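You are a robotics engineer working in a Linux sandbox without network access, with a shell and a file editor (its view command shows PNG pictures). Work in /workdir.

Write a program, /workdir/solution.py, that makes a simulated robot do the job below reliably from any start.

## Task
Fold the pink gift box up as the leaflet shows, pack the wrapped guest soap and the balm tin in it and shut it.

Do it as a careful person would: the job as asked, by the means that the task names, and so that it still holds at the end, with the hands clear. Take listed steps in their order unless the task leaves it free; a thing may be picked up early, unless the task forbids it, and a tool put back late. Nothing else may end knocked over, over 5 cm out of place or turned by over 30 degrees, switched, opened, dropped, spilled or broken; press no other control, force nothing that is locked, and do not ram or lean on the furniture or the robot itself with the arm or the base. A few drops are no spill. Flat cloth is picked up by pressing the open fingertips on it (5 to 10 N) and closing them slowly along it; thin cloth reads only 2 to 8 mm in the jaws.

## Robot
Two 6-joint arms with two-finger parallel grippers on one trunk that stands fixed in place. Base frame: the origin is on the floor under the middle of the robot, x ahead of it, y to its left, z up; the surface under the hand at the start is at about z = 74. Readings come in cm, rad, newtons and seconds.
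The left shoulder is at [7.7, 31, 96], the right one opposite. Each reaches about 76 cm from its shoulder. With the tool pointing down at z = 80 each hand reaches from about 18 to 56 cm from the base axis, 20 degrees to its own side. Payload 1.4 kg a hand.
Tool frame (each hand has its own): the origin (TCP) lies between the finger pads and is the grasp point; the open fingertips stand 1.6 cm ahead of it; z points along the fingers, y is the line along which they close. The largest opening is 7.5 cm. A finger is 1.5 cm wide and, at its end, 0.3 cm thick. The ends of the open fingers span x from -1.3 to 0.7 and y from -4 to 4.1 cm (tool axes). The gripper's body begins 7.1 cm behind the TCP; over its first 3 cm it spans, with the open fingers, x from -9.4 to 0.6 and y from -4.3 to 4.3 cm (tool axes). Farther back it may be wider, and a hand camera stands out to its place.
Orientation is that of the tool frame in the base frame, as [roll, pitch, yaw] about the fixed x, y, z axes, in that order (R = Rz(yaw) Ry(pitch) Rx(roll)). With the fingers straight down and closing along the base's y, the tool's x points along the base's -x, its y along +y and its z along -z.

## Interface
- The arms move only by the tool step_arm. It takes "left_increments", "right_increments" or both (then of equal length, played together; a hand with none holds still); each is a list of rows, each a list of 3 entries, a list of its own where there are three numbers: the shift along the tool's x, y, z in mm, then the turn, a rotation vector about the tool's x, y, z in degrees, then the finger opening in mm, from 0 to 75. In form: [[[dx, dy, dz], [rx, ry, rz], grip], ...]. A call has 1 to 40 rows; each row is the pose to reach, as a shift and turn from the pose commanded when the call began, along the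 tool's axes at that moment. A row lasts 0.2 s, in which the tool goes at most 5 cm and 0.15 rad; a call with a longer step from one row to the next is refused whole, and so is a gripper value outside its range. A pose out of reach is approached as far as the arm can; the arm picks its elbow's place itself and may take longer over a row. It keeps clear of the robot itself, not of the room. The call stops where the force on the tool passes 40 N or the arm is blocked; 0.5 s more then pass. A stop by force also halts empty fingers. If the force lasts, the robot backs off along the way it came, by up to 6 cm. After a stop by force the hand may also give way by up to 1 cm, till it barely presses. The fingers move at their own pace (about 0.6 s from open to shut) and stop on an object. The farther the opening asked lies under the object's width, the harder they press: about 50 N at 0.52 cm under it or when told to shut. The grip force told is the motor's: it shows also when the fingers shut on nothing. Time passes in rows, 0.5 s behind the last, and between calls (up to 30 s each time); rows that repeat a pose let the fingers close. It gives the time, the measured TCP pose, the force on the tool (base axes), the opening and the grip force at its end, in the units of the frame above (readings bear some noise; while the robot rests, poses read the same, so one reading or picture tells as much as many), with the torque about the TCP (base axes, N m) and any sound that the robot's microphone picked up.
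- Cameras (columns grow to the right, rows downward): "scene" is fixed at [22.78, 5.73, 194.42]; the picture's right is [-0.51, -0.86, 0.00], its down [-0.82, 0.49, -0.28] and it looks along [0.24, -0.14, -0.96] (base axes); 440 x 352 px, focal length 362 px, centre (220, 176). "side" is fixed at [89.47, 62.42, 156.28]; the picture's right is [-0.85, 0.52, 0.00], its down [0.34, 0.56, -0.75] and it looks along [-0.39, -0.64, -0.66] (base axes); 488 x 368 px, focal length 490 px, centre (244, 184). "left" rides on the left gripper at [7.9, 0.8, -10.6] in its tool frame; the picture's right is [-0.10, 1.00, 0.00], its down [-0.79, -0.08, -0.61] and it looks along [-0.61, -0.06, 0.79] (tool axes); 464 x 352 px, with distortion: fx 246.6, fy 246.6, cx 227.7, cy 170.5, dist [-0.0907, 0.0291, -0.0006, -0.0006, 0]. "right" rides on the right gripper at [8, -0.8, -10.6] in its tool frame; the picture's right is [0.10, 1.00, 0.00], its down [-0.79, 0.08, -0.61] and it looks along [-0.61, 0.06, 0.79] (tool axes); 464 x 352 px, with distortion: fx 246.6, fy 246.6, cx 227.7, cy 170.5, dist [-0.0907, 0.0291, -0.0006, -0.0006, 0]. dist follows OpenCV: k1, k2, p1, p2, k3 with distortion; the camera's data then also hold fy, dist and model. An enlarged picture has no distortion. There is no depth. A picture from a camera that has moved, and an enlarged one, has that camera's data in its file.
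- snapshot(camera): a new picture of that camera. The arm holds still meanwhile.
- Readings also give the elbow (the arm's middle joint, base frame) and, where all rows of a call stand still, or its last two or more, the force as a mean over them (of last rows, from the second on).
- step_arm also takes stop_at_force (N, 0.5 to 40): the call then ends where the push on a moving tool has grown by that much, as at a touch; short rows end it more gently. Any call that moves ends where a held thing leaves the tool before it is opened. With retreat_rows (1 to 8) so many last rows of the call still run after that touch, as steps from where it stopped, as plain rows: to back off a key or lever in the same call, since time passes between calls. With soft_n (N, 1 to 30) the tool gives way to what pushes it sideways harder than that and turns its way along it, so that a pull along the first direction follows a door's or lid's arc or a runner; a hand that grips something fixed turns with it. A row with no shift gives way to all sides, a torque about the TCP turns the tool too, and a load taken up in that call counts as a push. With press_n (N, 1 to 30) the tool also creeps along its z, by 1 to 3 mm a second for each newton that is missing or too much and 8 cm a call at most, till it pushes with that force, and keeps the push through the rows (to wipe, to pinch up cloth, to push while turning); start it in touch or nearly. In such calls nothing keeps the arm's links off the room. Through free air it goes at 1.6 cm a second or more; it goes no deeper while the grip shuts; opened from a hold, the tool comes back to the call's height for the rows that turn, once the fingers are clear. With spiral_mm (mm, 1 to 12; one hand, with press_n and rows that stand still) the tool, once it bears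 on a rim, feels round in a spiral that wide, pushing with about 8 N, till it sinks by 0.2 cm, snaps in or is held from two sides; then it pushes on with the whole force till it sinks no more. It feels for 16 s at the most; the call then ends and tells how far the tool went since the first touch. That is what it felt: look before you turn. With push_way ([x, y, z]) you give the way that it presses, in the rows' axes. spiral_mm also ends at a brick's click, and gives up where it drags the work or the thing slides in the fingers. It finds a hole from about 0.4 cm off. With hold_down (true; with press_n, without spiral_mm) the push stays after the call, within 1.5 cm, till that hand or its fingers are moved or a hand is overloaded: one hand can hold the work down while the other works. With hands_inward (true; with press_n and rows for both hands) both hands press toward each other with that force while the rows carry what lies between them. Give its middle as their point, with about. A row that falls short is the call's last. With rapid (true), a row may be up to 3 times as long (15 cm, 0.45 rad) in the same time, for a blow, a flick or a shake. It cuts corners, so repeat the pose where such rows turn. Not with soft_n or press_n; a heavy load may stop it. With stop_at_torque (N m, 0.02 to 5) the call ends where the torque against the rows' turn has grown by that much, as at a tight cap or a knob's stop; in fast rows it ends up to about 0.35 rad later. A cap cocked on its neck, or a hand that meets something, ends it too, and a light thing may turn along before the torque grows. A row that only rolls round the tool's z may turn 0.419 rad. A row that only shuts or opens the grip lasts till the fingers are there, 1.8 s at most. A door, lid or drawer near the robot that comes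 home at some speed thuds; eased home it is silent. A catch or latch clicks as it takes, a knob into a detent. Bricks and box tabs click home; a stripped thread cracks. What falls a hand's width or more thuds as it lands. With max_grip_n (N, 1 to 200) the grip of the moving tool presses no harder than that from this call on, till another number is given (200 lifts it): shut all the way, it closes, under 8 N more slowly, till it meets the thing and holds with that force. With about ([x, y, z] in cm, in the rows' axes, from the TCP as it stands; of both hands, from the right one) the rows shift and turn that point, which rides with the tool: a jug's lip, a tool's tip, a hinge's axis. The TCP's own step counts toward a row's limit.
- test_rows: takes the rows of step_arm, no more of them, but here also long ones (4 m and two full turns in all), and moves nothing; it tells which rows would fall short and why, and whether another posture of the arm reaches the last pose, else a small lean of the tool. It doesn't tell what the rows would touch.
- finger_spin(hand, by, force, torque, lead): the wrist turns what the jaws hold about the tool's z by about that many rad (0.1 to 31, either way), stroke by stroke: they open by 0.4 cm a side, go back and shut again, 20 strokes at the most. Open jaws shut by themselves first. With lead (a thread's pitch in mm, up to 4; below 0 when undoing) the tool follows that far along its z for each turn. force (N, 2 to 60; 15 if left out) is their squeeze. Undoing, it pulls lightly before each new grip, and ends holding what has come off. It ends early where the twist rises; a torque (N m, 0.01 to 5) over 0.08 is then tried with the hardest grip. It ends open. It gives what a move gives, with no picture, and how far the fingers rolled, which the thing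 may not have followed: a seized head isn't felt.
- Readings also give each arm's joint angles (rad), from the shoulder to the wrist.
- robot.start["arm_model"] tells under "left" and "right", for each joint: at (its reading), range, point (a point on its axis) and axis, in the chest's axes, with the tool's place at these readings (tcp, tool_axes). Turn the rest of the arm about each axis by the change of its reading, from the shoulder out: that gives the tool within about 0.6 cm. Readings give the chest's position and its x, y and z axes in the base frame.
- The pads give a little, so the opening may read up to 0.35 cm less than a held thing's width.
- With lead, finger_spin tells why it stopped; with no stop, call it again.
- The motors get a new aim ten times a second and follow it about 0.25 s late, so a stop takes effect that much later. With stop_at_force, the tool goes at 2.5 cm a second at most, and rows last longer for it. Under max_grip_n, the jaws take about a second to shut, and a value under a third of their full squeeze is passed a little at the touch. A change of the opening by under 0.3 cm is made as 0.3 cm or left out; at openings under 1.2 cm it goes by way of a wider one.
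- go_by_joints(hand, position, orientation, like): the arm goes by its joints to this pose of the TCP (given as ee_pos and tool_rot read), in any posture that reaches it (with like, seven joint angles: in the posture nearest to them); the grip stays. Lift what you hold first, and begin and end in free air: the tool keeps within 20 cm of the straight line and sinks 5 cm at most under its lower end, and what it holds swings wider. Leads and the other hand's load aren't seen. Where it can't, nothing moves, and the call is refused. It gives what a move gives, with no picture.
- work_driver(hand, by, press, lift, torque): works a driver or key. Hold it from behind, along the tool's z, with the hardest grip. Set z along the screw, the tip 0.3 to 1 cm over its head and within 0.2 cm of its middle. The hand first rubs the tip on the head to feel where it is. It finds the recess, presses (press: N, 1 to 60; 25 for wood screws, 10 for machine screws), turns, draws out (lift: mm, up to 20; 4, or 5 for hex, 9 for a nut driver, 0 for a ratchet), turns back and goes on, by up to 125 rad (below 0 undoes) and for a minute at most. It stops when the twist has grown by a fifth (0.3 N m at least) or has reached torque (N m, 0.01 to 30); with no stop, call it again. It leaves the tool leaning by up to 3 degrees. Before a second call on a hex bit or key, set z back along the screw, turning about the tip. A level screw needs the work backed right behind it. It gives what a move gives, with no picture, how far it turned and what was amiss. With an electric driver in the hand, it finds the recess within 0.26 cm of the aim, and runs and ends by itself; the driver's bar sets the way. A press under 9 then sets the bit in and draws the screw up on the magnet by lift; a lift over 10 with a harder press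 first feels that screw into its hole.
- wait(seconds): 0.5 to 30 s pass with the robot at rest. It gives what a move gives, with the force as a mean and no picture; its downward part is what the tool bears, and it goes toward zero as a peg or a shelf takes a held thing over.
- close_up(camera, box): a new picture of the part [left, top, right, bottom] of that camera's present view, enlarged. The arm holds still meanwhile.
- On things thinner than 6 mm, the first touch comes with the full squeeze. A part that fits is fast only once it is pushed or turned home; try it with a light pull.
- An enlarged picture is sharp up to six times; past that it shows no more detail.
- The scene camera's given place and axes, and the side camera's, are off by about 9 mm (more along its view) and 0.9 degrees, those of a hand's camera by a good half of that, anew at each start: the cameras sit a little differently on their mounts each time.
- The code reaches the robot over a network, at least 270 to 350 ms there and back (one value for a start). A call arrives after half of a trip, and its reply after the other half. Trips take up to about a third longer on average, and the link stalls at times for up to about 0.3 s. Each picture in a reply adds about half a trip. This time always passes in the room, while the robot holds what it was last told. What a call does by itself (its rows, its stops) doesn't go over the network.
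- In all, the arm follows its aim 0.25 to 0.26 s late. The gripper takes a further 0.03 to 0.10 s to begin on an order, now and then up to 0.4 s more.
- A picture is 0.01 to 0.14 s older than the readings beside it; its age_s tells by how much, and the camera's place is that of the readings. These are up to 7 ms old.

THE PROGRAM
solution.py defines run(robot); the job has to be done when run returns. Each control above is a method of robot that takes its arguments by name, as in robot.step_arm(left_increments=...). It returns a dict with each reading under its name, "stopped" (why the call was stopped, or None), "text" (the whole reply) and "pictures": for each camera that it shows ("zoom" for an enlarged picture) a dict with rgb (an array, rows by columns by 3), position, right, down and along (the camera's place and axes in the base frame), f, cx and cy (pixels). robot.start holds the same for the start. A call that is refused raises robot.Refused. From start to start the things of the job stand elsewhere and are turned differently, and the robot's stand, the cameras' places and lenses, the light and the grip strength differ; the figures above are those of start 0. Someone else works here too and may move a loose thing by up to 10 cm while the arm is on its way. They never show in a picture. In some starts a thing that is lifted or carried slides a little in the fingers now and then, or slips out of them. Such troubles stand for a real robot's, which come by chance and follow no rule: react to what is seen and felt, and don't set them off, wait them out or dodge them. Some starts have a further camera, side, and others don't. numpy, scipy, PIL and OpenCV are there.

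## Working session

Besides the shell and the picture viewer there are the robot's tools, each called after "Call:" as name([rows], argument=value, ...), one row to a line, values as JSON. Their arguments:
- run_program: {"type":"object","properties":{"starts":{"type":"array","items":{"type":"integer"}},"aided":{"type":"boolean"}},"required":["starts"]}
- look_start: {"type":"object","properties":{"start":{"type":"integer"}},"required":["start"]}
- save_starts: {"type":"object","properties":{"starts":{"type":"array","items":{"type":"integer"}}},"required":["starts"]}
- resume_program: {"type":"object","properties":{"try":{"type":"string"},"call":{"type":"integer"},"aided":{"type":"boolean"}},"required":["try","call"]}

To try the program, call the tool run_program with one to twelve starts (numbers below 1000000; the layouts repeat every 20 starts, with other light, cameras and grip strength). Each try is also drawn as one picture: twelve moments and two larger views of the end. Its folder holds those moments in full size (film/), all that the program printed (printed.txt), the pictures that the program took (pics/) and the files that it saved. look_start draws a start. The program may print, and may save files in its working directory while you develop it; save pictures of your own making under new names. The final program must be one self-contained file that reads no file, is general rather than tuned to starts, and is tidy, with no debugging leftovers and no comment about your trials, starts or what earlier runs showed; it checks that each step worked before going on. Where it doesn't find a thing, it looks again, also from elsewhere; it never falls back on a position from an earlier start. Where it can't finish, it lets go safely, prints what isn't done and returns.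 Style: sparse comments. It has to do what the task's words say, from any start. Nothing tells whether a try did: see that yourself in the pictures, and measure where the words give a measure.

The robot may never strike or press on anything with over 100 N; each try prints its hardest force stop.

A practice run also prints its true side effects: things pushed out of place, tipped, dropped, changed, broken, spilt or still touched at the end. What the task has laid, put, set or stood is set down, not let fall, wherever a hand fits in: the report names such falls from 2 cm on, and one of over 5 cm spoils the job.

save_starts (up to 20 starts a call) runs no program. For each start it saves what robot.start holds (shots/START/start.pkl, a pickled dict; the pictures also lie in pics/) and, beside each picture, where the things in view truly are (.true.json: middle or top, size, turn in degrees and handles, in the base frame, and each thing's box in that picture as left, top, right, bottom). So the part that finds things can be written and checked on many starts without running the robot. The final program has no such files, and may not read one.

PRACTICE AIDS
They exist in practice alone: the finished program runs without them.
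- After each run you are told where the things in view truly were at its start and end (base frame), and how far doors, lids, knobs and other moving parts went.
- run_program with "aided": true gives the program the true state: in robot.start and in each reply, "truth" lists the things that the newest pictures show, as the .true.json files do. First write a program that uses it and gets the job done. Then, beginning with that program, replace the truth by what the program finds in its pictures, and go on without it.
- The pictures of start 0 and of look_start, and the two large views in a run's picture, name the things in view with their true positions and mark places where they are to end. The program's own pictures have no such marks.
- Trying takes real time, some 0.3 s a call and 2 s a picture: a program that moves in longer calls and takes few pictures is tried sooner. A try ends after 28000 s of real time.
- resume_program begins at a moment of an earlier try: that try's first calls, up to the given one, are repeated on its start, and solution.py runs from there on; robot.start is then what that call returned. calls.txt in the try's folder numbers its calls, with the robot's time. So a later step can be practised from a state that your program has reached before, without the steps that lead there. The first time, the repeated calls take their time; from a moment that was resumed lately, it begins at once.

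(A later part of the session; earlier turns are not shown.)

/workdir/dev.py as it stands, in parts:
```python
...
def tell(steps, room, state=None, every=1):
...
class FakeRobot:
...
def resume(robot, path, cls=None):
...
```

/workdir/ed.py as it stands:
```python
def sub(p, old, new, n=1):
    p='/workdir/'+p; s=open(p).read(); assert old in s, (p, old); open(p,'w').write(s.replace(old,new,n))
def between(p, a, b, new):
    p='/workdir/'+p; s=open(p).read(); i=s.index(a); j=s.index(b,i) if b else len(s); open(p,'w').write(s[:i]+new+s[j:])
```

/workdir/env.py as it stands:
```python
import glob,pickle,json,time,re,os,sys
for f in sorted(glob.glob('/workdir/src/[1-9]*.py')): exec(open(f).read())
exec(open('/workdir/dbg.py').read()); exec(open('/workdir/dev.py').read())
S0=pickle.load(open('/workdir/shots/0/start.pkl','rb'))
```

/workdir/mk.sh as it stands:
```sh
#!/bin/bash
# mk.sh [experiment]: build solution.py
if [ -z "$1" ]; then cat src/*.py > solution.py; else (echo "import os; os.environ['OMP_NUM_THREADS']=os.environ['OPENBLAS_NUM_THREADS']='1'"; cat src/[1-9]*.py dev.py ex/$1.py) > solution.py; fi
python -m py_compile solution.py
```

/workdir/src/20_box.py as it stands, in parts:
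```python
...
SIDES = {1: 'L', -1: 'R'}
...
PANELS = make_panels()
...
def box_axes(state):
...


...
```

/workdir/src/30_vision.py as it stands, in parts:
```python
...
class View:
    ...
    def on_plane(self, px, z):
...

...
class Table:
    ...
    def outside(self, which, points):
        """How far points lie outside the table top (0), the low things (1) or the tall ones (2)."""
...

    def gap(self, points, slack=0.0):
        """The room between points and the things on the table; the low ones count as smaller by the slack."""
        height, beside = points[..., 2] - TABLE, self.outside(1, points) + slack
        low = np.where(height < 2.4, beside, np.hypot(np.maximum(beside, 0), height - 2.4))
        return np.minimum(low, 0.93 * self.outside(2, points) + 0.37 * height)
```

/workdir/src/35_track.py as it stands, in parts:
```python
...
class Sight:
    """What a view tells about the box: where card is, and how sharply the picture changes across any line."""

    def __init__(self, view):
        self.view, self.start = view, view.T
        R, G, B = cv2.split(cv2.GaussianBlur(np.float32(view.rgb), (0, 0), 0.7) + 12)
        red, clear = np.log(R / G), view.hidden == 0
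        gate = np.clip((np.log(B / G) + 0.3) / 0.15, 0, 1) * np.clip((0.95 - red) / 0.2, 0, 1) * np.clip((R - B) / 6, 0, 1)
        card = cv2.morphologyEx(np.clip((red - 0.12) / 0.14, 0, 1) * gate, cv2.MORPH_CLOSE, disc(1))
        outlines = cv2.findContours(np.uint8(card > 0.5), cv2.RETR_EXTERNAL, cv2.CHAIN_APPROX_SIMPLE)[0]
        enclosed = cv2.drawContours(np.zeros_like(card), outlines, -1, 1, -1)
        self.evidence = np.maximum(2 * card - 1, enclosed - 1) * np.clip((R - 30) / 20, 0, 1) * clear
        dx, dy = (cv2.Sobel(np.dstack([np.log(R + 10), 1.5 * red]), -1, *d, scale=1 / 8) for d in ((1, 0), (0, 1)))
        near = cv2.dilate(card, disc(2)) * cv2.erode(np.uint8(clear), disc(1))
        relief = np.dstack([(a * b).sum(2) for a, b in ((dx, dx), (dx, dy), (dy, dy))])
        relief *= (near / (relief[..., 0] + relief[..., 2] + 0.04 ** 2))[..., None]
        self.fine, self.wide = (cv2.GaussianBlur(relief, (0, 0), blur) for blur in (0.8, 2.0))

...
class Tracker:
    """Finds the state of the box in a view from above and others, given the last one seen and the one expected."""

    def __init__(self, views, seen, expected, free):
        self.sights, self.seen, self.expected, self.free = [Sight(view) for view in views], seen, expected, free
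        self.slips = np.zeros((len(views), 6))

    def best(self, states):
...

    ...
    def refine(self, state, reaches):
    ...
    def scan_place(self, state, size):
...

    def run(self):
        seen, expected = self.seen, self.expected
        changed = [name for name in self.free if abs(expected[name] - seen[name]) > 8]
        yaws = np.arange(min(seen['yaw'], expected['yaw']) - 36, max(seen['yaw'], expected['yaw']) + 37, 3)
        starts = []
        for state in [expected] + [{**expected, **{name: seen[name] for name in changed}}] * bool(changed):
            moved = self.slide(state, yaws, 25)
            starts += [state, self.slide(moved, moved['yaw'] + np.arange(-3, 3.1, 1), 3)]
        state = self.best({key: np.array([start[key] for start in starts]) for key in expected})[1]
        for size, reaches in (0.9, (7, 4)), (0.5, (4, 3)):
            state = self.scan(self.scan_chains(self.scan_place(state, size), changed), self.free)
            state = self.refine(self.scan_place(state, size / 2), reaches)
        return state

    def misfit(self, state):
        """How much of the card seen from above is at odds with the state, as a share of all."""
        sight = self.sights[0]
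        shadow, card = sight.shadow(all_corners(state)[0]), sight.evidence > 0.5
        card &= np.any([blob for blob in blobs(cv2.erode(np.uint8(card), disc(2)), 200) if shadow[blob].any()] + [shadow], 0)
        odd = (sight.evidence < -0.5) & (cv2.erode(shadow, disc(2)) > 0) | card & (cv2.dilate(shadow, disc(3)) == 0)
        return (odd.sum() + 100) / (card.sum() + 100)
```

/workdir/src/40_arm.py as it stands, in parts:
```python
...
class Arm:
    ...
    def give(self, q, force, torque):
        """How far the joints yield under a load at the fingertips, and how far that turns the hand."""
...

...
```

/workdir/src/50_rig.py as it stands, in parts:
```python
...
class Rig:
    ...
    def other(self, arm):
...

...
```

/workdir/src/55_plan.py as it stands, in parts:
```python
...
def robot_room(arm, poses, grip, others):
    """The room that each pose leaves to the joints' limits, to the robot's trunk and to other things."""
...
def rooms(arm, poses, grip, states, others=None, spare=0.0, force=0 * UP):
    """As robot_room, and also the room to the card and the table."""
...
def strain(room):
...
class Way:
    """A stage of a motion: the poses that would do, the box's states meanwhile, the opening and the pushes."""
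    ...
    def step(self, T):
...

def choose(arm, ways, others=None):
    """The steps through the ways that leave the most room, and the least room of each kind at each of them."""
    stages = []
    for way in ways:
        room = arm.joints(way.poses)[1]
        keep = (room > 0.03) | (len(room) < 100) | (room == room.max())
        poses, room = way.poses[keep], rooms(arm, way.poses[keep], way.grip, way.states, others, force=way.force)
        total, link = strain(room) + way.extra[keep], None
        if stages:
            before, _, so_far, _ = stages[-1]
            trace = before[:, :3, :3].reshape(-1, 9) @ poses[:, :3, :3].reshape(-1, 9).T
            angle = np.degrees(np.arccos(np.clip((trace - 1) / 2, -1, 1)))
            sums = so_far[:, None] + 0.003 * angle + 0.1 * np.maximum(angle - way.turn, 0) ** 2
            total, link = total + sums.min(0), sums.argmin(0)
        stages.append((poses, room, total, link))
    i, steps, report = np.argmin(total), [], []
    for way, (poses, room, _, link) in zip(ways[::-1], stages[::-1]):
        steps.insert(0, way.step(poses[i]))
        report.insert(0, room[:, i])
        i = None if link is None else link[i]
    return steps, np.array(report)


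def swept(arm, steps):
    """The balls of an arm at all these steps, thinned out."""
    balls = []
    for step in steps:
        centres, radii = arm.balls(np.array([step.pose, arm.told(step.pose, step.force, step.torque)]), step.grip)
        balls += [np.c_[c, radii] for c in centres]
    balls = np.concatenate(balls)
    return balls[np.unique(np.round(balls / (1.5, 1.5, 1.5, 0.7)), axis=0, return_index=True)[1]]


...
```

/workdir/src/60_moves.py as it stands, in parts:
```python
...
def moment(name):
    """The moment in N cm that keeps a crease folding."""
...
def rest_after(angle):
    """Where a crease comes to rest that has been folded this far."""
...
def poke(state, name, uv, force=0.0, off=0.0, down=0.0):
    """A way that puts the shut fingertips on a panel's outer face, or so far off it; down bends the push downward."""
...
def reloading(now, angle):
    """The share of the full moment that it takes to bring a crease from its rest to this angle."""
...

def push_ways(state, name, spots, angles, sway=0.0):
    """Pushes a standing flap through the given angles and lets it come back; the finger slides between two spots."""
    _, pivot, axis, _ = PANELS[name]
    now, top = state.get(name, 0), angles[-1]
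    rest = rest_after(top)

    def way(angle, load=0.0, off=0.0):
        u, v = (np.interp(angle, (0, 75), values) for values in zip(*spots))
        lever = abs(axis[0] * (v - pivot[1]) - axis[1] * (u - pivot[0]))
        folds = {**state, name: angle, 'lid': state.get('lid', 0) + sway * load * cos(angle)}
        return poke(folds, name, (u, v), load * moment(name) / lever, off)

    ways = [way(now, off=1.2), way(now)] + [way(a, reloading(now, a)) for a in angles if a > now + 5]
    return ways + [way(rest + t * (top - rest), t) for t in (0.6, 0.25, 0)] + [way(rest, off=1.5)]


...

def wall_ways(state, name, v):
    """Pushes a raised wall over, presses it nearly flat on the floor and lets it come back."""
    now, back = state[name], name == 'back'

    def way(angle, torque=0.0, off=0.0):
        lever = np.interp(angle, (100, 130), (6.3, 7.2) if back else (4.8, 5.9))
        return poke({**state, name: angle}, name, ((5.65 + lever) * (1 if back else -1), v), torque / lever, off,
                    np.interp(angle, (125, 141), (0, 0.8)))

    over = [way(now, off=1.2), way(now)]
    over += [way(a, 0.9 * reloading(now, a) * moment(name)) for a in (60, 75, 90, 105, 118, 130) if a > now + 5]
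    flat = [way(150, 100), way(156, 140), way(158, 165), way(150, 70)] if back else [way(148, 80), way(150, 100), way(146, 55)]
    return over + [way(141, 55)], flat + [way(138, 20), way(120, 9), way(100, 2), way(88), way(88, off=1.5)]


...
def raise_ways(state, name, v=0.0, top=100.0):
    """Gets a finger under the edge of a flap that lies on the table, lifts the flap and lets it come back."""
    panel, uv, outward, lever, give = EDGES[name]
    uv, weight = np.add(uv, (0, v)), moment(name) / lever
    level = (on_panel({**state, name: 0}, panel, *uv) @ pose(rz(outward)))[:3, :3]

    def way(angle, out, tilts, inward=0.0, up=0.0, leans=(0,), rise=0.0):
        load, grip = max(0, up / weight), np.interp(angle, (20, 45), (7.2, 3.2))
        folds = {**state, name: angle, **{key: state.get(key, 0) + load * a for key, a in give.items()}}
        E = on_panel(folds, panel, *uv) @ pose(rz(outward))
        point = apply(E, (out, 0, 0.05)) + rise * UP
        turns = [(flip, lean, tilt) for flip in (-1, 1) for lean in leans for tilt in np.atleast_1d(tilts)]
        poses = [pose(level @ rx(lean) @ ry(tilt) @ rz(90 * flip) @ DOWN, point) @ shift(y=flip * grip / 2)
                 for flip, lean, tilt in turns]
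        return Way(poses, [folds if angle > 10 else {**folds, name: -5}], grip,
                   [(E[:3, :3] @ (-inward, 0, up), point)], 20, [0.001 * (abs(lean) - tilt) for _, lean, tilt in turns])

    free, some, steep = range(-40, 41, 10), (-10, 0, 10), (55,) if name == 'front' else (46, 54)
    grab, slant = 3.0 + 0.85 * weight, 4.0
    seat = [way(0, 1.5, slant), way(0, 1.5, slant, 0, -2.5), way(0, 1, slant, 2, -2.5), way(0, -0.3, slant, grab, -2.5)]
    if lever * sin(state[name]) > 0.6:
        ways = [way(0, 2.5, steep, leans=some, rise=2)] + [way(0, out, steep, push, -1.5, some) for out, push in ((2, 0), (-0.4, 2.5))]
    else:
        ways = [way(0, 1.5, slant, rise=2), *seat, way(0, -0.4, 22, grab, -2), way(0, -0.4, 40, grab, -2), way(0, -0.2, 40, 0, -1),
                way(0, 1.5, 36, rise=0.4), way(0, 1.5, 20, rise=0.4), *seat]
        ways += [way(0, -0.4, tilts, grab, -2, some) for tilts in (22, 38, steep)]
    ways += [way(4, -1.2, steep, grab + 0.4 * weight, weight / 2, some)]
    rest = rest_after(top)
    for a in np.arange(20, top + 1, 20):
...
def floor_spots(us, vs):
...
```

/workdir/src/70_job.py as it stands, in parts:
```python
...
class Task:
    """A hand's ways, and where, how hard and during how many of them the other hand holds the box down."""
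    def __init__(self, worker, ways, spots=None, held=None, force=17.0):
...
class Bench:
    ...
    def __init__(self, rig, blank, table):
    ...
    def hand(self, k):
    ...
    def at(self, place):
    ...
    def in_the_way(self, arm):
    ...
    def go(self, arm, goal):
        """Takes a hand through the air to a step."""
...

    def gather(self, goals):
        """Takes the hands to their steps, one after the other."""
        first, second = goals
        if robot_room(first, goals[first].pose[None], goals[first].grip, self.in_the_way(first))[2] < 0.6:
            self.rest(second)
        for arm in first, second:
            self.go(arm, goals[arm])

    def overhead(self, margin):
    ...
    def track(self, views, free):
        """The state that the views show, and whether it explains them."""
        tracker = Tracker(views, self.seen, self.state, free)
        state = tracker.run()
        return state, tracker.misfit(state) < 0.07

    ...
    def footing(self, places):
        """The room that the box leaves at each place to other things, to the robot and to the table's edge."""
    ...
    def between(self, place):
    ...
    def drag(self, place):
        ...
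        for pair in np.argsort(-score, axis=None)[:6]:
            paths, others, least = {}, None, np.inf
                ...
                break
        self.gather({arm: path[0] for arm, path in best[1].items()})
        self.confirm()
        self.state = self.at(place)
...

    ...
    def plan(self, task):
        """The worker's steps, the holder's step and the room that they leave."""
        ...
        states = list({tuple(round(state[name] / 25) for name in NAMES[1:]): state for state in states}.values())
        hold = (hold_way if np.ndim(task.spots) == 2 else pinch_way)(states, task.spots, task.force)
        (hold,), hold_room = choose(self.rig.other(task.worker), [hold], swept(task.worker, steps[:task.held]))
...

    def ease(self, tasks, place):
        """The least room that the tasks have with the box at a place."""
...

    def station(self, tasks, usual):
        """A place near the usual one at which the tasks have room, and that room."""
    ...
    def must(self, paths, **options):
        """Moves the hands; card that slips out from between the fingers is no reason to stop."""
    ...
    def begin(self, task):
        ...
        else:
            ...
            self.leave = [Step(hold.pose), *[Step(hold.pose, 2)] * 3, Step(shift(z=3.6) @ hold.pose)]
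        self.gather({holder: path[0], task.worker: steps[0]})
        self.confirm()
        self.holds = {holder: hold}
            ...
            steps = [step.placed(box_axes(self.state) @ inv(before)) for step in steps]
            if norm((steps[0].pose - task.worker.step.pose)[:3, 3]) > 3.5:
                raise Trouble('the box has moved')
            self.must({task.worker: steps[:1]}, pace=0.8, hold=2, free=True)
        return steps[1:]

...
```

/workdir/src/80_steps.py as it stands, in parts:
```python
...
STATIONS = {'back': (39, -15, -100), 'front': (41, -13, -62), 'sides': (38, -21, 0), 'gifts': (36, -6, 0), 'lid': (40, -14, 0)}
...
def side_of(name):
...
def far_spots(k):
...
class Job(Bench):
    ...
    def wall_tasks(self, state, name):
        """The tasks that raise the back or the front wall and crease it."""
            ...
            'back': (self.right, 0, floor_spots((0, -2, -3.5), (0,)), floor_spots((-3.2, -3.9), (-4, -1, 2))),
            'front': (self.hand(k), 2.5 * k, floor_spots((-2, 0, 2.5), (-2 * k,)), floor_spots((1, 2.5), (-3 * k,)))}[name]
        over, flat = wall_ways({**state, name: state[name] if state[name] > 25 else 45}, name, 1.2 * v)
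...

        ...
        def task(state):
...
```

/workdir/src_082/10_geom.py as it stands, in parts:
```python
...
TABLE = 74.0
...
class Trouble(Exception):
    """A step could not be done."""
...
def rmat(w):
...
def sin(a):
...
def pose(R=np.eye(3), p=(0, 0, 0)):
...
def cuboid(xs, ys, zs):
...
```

View /workdir/v/a.png

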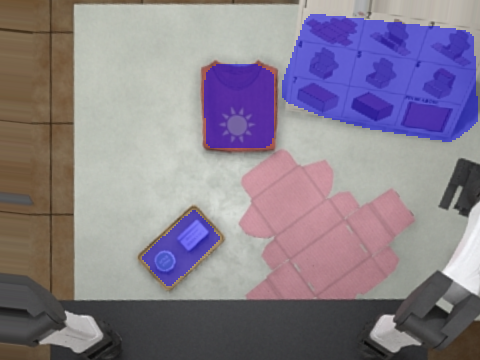

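```bash
cd /workdir; export OMP_NUM_THREADS=1; grep -n "self.hidden\|def on_plane" -A0 src/30_vision.py; sed -n '/def on_plane/,/^$/p' src/30_vision.py; python - <<'EOF'
from ed import *
p='src/30_vision.py'
sub(p,'''    def gap(self, points, slack=0.0):''','''    def covers(self, view):
        """The pixels of a view that look at the things on the table."""
        px = cuboid(range(2, view.h, 4), range(2, view.w, 4), (0,))[:, 1::-1]
        points = view.on_plane(px, TABLE + 1)
        near = np.minimum(self.outside(1, points), self.outside(2, points)) < 1.5
        return cv2.resize(np.uint8(near).reshape(-1, len(range(2, view.w, 4))), (view.w, view.h)) > 0

    def gap(self, points, slack=0.0):''')
p='src/35_track.py'
sub(p,"def __init__(self, view):","def __init__(self, view, clutter):")
sub(p,"* np.clip((R - 30) / 20, 0, 1) * clear\n","* np.clip((R - 30) / 20, 0, 1) * clear\n        self.evidence[clutter & (self.evidence > 0)] = 0\n")
sub(p,"""    def __init__(self, views, seen, expected, free):
        self.sights, self.seen, self.expected, self.free = [Sight(view) for view in views], seen, expected, free
""","""    def __init__(self, views, table, seen, expected, free):
        self.sights = [Sight(view, table.covers(view)) for view in views]
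        self.seen, self.expected, self.free = seen, expected, free
""")
sub(p,"""            state = self.refine(self.scan_place(state, size / 2), reaches)
        return state
""","""            state = self.refine(self.scan_place(state, size / 2), reaches)
        for top, inner in ('topL', 'innerL'), ('topR', 'innerR'):
            state[top] = state[inner] = (state[top] + state[inner]) / 2
        flat = ['floor']
        for name in self.free:
            if PANELS[name][0] in flat and state[name] < 10:
                flat.append(name)
        self.free = [name for name in self.free if name not in flat]
        return self.refine({**state, **dict.fromkeys(flat[1:], 0.0)}, (3,)) if flat[1:] else state
""")
sub('src/70_job.py',"Tracker(views, self.seen","Tracker(views, self.table, self.seen")
p='src/60_moves.py'
sub(p,"""    uv, weight = np.add(uv, (0, v)), moment(name) / lever
""","""    uv, weight, state = np.add(uv, (0, v)), moment(name) / lever, {**state, **dict.fromkeys(give, 0.0)}
""")
sub(p,"if lever * sin(state[name]) > 0.6:","if state[name] > 10:")
sub(p,"**{key: state.get(key, 0) + load * a for key, a in give.items()}}","**{key: load * a for key, a in give.items()}}")
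between(p,"def push_ways(","def wall_ways(",'''def push_ways(state, name, spots, angles, sway):
    """Pushes a standing flap through the given angles and lets it come back; the panel that bears it sways along."""
    parent, pivot, axis, _ = PANELS[name]
    now, top = state[name], angles[-1]
    rest = rest_after(top)

    def way(angle, load=0.0, off=0.0):
        u, v = (np.interp(angle, (0, 75), values) for values in zip(*spots))
        lever = abs(axis[0] * (v - pivot[1]) - axis[1] * (u - pivot[0]))
        folds = {**state, name: angle, parent: state[parent] + sway * load * np.interp(angle, (70, 135), (1, -0.2))}
        way = poke(folds, name, (u, v), load * moment(name) / lever, off)
        if parent == 'back':
            way.states += [{**folds, 'lid': state['lid'] + 2 * (wall - folds[parent])} for wall in (state[parent], 93)]
        return way

    ways = [way(now, off=1.2), way(now)] + [way(a, reloading(now, a)) for a in angles if a > now + 5]
    return ways + [way(rest + t * (top - rest), t) for t in (0.6, 0.25, 0)] + [way(rest, off=1.5)]


def ear_ways(state, name):
    k, angles = 1 if name[-1] == 'L' else -1, [0, 25, 50, 75, 100, 120, 140]
    if 'front' in name:
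        return push_ways(state, name, [(-7.2, 12.7 * k), (-7.5, 12.3 * k)], angles + [163], 0)
    return push_ways(state, name, [(8.4, 12.3 * k), (7.5, 12.3 * k)], angles + [158, 175], 91 - state['back'])


def wing_ways(state, k):
    angles = [25, 50, 75, 100, 120, 140, 158, 174]
    return push_ways(state, 'wing' + SIDES[k], [(17.1, 12.0 * k)] * 2, angles, max(4, 5 - state['lid']))


''')
p='src/55_plan.py'
sub(p,"""        poses, room = way.poses[keep], rooms(arm, way.poses[keep], way.grip, way.states, others, force=way.force)
""","""        poses, spare = way.poses[keep], 0.6 * (not stages and len(ways) > 1)
        room = rooms(arm, poses, way.grip, way.states, others, spare, way.force)
""")
p='src/70_job.py'
sub(p,'''    def gather(self, goals):
        """Takes the hands to their steps, one after the other."""
        first, second = goals
        if robot_room(first, goals[first].pose[None], goals[first].grip, self.in_the_way(first))[2] < 0.6:
            self.rest(second)
        for arm in first, second:
            self.go(arm, goals[arm])
''','''    def go_first(self, arm, goal):
        """Takes a hand to a step, where need be after the other hand has made way."""
        if robot_room(arm, goal.pose[None], goal.grip, self.in_the_way(arm))[2] < 0.6:
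            self.rest(self.rig.other(arm))
        self.go(arm, goal)
''')
sub(p,"""        self.gather({arm: path[0] for arm, path in best[1].items()})
""","""        self.go_first(self.left, best[1][self.left][0])
        self.go(self.right, best[1][self.right][0])
""")
sub(p,"        self.gather({holder: path[0], task.worker: steps[0]})\n","        self.go_first(holder, path[0])\n")
sub(p,"""            if norm((steps[0].pose - task.worker.step.pose)[:3, 3]) > 3.5:
                raise Trouble('the box has moved')
            self.must({task.worker: steps[:1]}, pace=0.8, hold=2, free=True)
""","""            if norm((box_axes(self.state) - before) * (15, 15, 0, 1)) > 4:
                raise Trouble('the box has moved')
        self.go(task.worker, steps[0])
""")
EOF
grep -n "Tracker(" t4[123].py | head -3; cat > t49.py <<'EOF'
exec(open('/workdir/env.py').read())
os.makedirs('/tmp/mock',exist_ok=True); os.chdir('/tmp/mock')
job=resume(FakeRobot(S0),sys.argv[1]); st=job.state; name=sys.argv[2]; k=side_of(name)
s,h,r=job.plan(Task(job.hand(k),ear_ways(st,name),far_spots(k))); tell(s,r,st); print(r[-1])
EOF
python t49.py 083_start2/ck_0287.pkl 'back earL'
```

```text
25:        self.hidden = np.zeros((self.h, self.w), np.uint8)
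--
45:        ok[ok] = self.hidden[px[ok][:, 1].astype(int), px[ok][:, 0].astype(int)] == 0
--
48:    def on_plane(self, px, z):
--
60:                cv2.fillConvexPoly(self.hidden, hull, 1)
61:                cv2.polylines(self.hidden, [hull], True, 1, 2 * grow)
    def on_plane(self, px, z):
        xy = (np.asarray(px, float).reshape(-1, 2) - self.centre) / self.f
        if self.dist is not None:
            xy = cv2.undistortPoints(xy[:, None], np.eye(3), np.array(self.dist))[:, 0]
        rays = np.c_[xy, np.ones(len(xy))] @ self.T[:3, :3].T
        return self.T[:3, 3] + rays * ((z - self.T[2, 3]) / rays[:, 2])[:, None]

t41.py:11:    tr=Tracker(vs,d['seen'],d['expected'],free_of(d)); st=tr.run(); t=time.time()-t
t43.py:8:        tr=Tracker(vs[:NV],s0,s0,[]); st=tr.run(); out.append(place_of(st)-place_of(d['truth']))
  p  9.2  11.3  2.2 az -105 tilt 72 spin  -69 [0.5 2.  1.3 0.5]
  p  8.1  11.8  2.4 az  -90 tilt 72 spin  -72 [2.  2.  1.6 0.8]
  p  6.2  12.3  2.9 az -105 tilt 60 spin  -87 [1.2 2.  1.5 1.2]
  p  4.4  12.1  2.6 az -105 tilt 60 spin  -87 [1.8 2.  1.8 2. ]
  p  3.0  11.3  2.3 az -105 tilt 60 spin  -87 [2.  2.  2.  1.7]
  p  2.1   9.9  2.0 az  -90 tilt 60 spin  -90 [2. 2. 2. 2.]
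  p  2.1   8.3  2.4 az  -75 tilt 72 spin  -75 [1.8 2.  2.  1.2]
  p  2.6   7.0  2.6 az  -75 tilt 72 spin  -75 [2.  2.  2.  1.3]
  p  3.4   5.9  2.7 az  -60 tilt 72 spin  -78 [1.5 2.  2.  1.2]
  p  4.3   5.1  2.4 az  -60 tilt 72 spin  -78 [1.7 2.  2.  1. ]
  p  5.4   4.8  2.1 az  -60 tilt 72 spin  -78 [1.8 2.  2.  0.6]
  p  3.9   5.4  2.5 az  -60 tilt 72 spin  -78 [1.6 2.  2.  1.1]
  p  2.9   6.4  2.7 az  -60 tilt 72 spin  -78 [1.4 2.  2.  1.2]
  p  2.5   7.3  2.7 az  -60 tilt 72 spin  -78 [1.3 2.  2.  1.3]
  p  1.9   8.7  2.9 az  -60 tilt 72 spin  -78 [1.2 2.  2.  1.4]
[1.85 3.21 1.69 1.25]
```

```bash
cd /workdir; export OMP_NUM_THREADS=1; cat > t50.py <<'EOF'
exec(open('/workdir/env.py').read())
os.makedirs('/tmp/mock',exist_ok=True); os.chdir('/tmp/mock')
job=resume(FakeRobot(S0),sys.argv[1]); job.state.update(outerL=0,topL=0,innerL=0,outerR=0,topR=0,innerR=0,front=0)
for place in eval(sys.argv[2]):
    st=job.at(place); out=[]
    for t in job.wall_tasks(st,'front'):
        r=job.plan(t)[2]; out+=[r[:-1].min(0)[:3].round(1),r[-1].round(1)]
    print(place,'foot %.1f'%job.footing([np.array(place)])[0],*out)
t=time.time(); print(job.station(lambda s:job.wall_tasks(s,'front'),np.array(STATIONS['front'],float)),time.time()-t)
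EOF
python t50.py 083_start13/ck_0224.pkl '[(37,-19,-74),(41,-19,-62),(41,-22,-62),(41,-22,-45),(43,-22,-30),(45,-24,-30),(45,-22,-15),(46,-22,0),(44,-22,20),(42,-22,45)]'
```

```text
(37, -19, -74) foot 1.2 [0.6 1.1 0.2] [0.9 0.4 0.4 0.3] [1.4 1.6 1.2] [2.  0.8 0.2 0.2]
(41, -19, -62) foot 0.6 [1.1 1.8 0.9] [ 0.1  1.5 -0.3  0.4] [1.3 1.  1.1] [ 0.7  1.2  0.1 -0.1]
(41, -22, -62) foot 1.0 [0.1 1.8 0.9] [ 0.3  1.5 -0.2  0.4] [0.8 2.1 1.1] [1.3 1.1 0.8 0.7]
(41, -22, -45) foot 1.4 [0.4 0.6 1.7] [0.8 2.9 0.2 0.5] [1.  1.2 0.9] [1.3 3.4 0.3 1. ]
(43, -22, -30) foot 0.7 [0.2 0.5 2. ] [1.1 1.9 0.6 0. ] [0.8 1.1 1. ] [1.4 4.  0.7 0.8]
(45, -24, -30) foot 1.5 [-0.7  1.   2. ] [0.9 3.6 0.1 0.4] [0.5 1.1 2. ] [1.4 4.7 0.4 0.8]
(45, -22, -15) foot -0.4 [-1.   0.4  2. ] [ 0.5  5.8  0.7 -0.2] [0.6 0.7 2. ] [ 1.4  4.8  1.1 -0. ]
(46, -22, 0) foot -0.3 [-0.2 -0.7  2. ] [-0.2  4.4 -0.3 -0.6] [1.4 0.2 2. ] [ 0.3  5.   0.3 -0.6]
(44, -22, 20) foot -0.0 [ 0.3 -0.2  2. ] [-0.3  3.9  0.1  0.9] [1.4 1.3 2. ] [0.2 4.3 0.4 0.2]
(42, -22, 45) foot 2.5 [0.8 0.5 2. ] [-0.3  3.4  0.7  0.5] [2.1 1.6 2. ] [0.6 3.2 0.6 0.3]
(np.float64(0.3309600964805508), array([ 37., -19., -74.])) 14.081215620040894
```

```bash
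cd /workdir; export OMP_NUM_THREADS=1; python - <<'EOF'
from ed import *
p='src/55_plan.py'
sub(p,'def choose(arm, ways, others=None):','def choose(arm, ways, others=None, count=None):')
sub(p,'''    """The steps through the ways that leave the most room, and the least room of each kind at each of them."""
''','''    """The steps through the ways that leave the most room, and those rooms; the others stay for so many ways."""
''')
sub(p,"""        room = rooms(arm, poses, way.grip, way.states, others, spare, way.force)
""","""        others = None if len(stages) == count else others
        room = rooms(arm, poses, way.grip, way.states, others, spare, way.force)
""")
sub(p,'''def swept(arm, steps):''','''def varied(way, T):
    """The way with a pose turned a little about the fingertips in many ways."""
    poses = np.tile(T, (250, 1, 1))
    poses[1:, :3, :3] = rmat(np.random.default_rng(0).normal(0, 0.11, (249, 3))) @ T[:3, :3]
    return Way(poses, way.states, way.grip, way.pushes)


def swept(arm, steps):''')
p='src/70_job.py'
between(p,"        hold = (hold_way if","    def ease(",'''        holder, pinch = self.rig.other(task.worker), np.ndim(task.spots) == 1
        way, options = (pinch_way if pinch else hold_way)(states, task.spots, task.force), []
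        for turn in range(3):
            if turn:
                steps, room = choose(task.worker, task.ways, swept(holder, [hold]), task.held)
            others = swept(task.worker, steps[:task.held])
            (hold,), hold_room = choose(holder, [way if pinch or not turn else varied(way, hold.pose)], others)
            options.append((steps, hold, np.r_[room, hold_room]))
            if hold_room.min() > 0.8:
                break
        return min(options, key=lambda option: strain(option[2].min(0)))

''')
sub('src/80_steps.py',"floor_spots((-2, 0, 2.5), (-2 * k,)), floor_spots((1, 2.5), (-3 * k,))","floor_spots((-2, 0, 2), (-2 * k, -3.5 * k)), floor_spots((1, 2.5), (-2 * k, -4 * k))")
EOF
python t50.py 083_start13/ck_0224.pkl '[(36.7,-19.9,-71.4),(37,-19,-74),(41,-19,-62),(41,-22,-62),(41,-22,-45),(43,-22,-30),(41,-13,-62),(39,-15,-85),(39,-15,-100)]'
```

```text
(36.7, -19.9, -71.4) foot 1.3 [0.6 0.8 0.5] [0.3 0.5 0.9 0.6] [1.3 1.5 1. ] [2.1 0.9 1.  0.9]
(37, -19, -74) foot 1.2 [0.6 1.1 0.2] [2.  0.7 0.5 0.2] [1.4 1.6 1.2] [0.7 0.7 1.5 0.5]
(41, -19, -62) foot 0.6 [1.1 1.8 0.3] [0.3 1.  0.2 0.3] [0.9 2.1 0.9] [1.2 2.4 0.9 0.9]
(41, -22, -62) foot 1.0 [0.1 1.8 0.3] [0.4 0.8 0.4 0.3] [0.8 2.1 1.1] [1.8 1.4 1.3 1.1]
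(41, -22, -45) foot 1.4 [0.4 0.6 0.9] [0.7 0.6 1.1 0.4] [1.  1.2 0.9] [1.5 1.7 1.4 1. ]
(43, -22, -30) foot 0.7 [0.2 0.5 0.5] [1.2 1.5 0.6 0.6] [0.8 1.1 1. ] [1.5 4.5 1.5 1. ]
(41, -13, -62) foot -0.3 [ 0.9  1.  -1. ] [0.1 1.3 0.1 0.2] [1.8 1.3 0.5] [1.2 1.2 1.  1. ]
(39, -15, -85) foot 0.0 [-0.8  2.5 -1.3] [0.3 0.9 0.1 0.6] [1.4 3.5 0.6] [0.9 0.7 1.7 0.6]
(39, -15, -100) foot 0.8 [-1.   4.  -1.4] [2.3 1.1 0.4 0.3] [0.8 3.1 0.5] [2.2 1.1 0.7 0.8]
(np.float64(0.42558046335251387), array([ 37., -19., -74.])) 37.098572969436646
```

```bash
cd /workdir; export OMP_NUM_THREADS=1; ./mk.sh full; timeout 500 python mock.py 083_start4/ck_0280.pkl 100 2>&1 | tail -3 | cut -c1-200
```

```text
91/88 91/88 91/88 91/88 91/88 91/88 91/88 91/88 91/88 91/88 lag0.0 
  => lid=91 tuck=88 [n741 t409]
```

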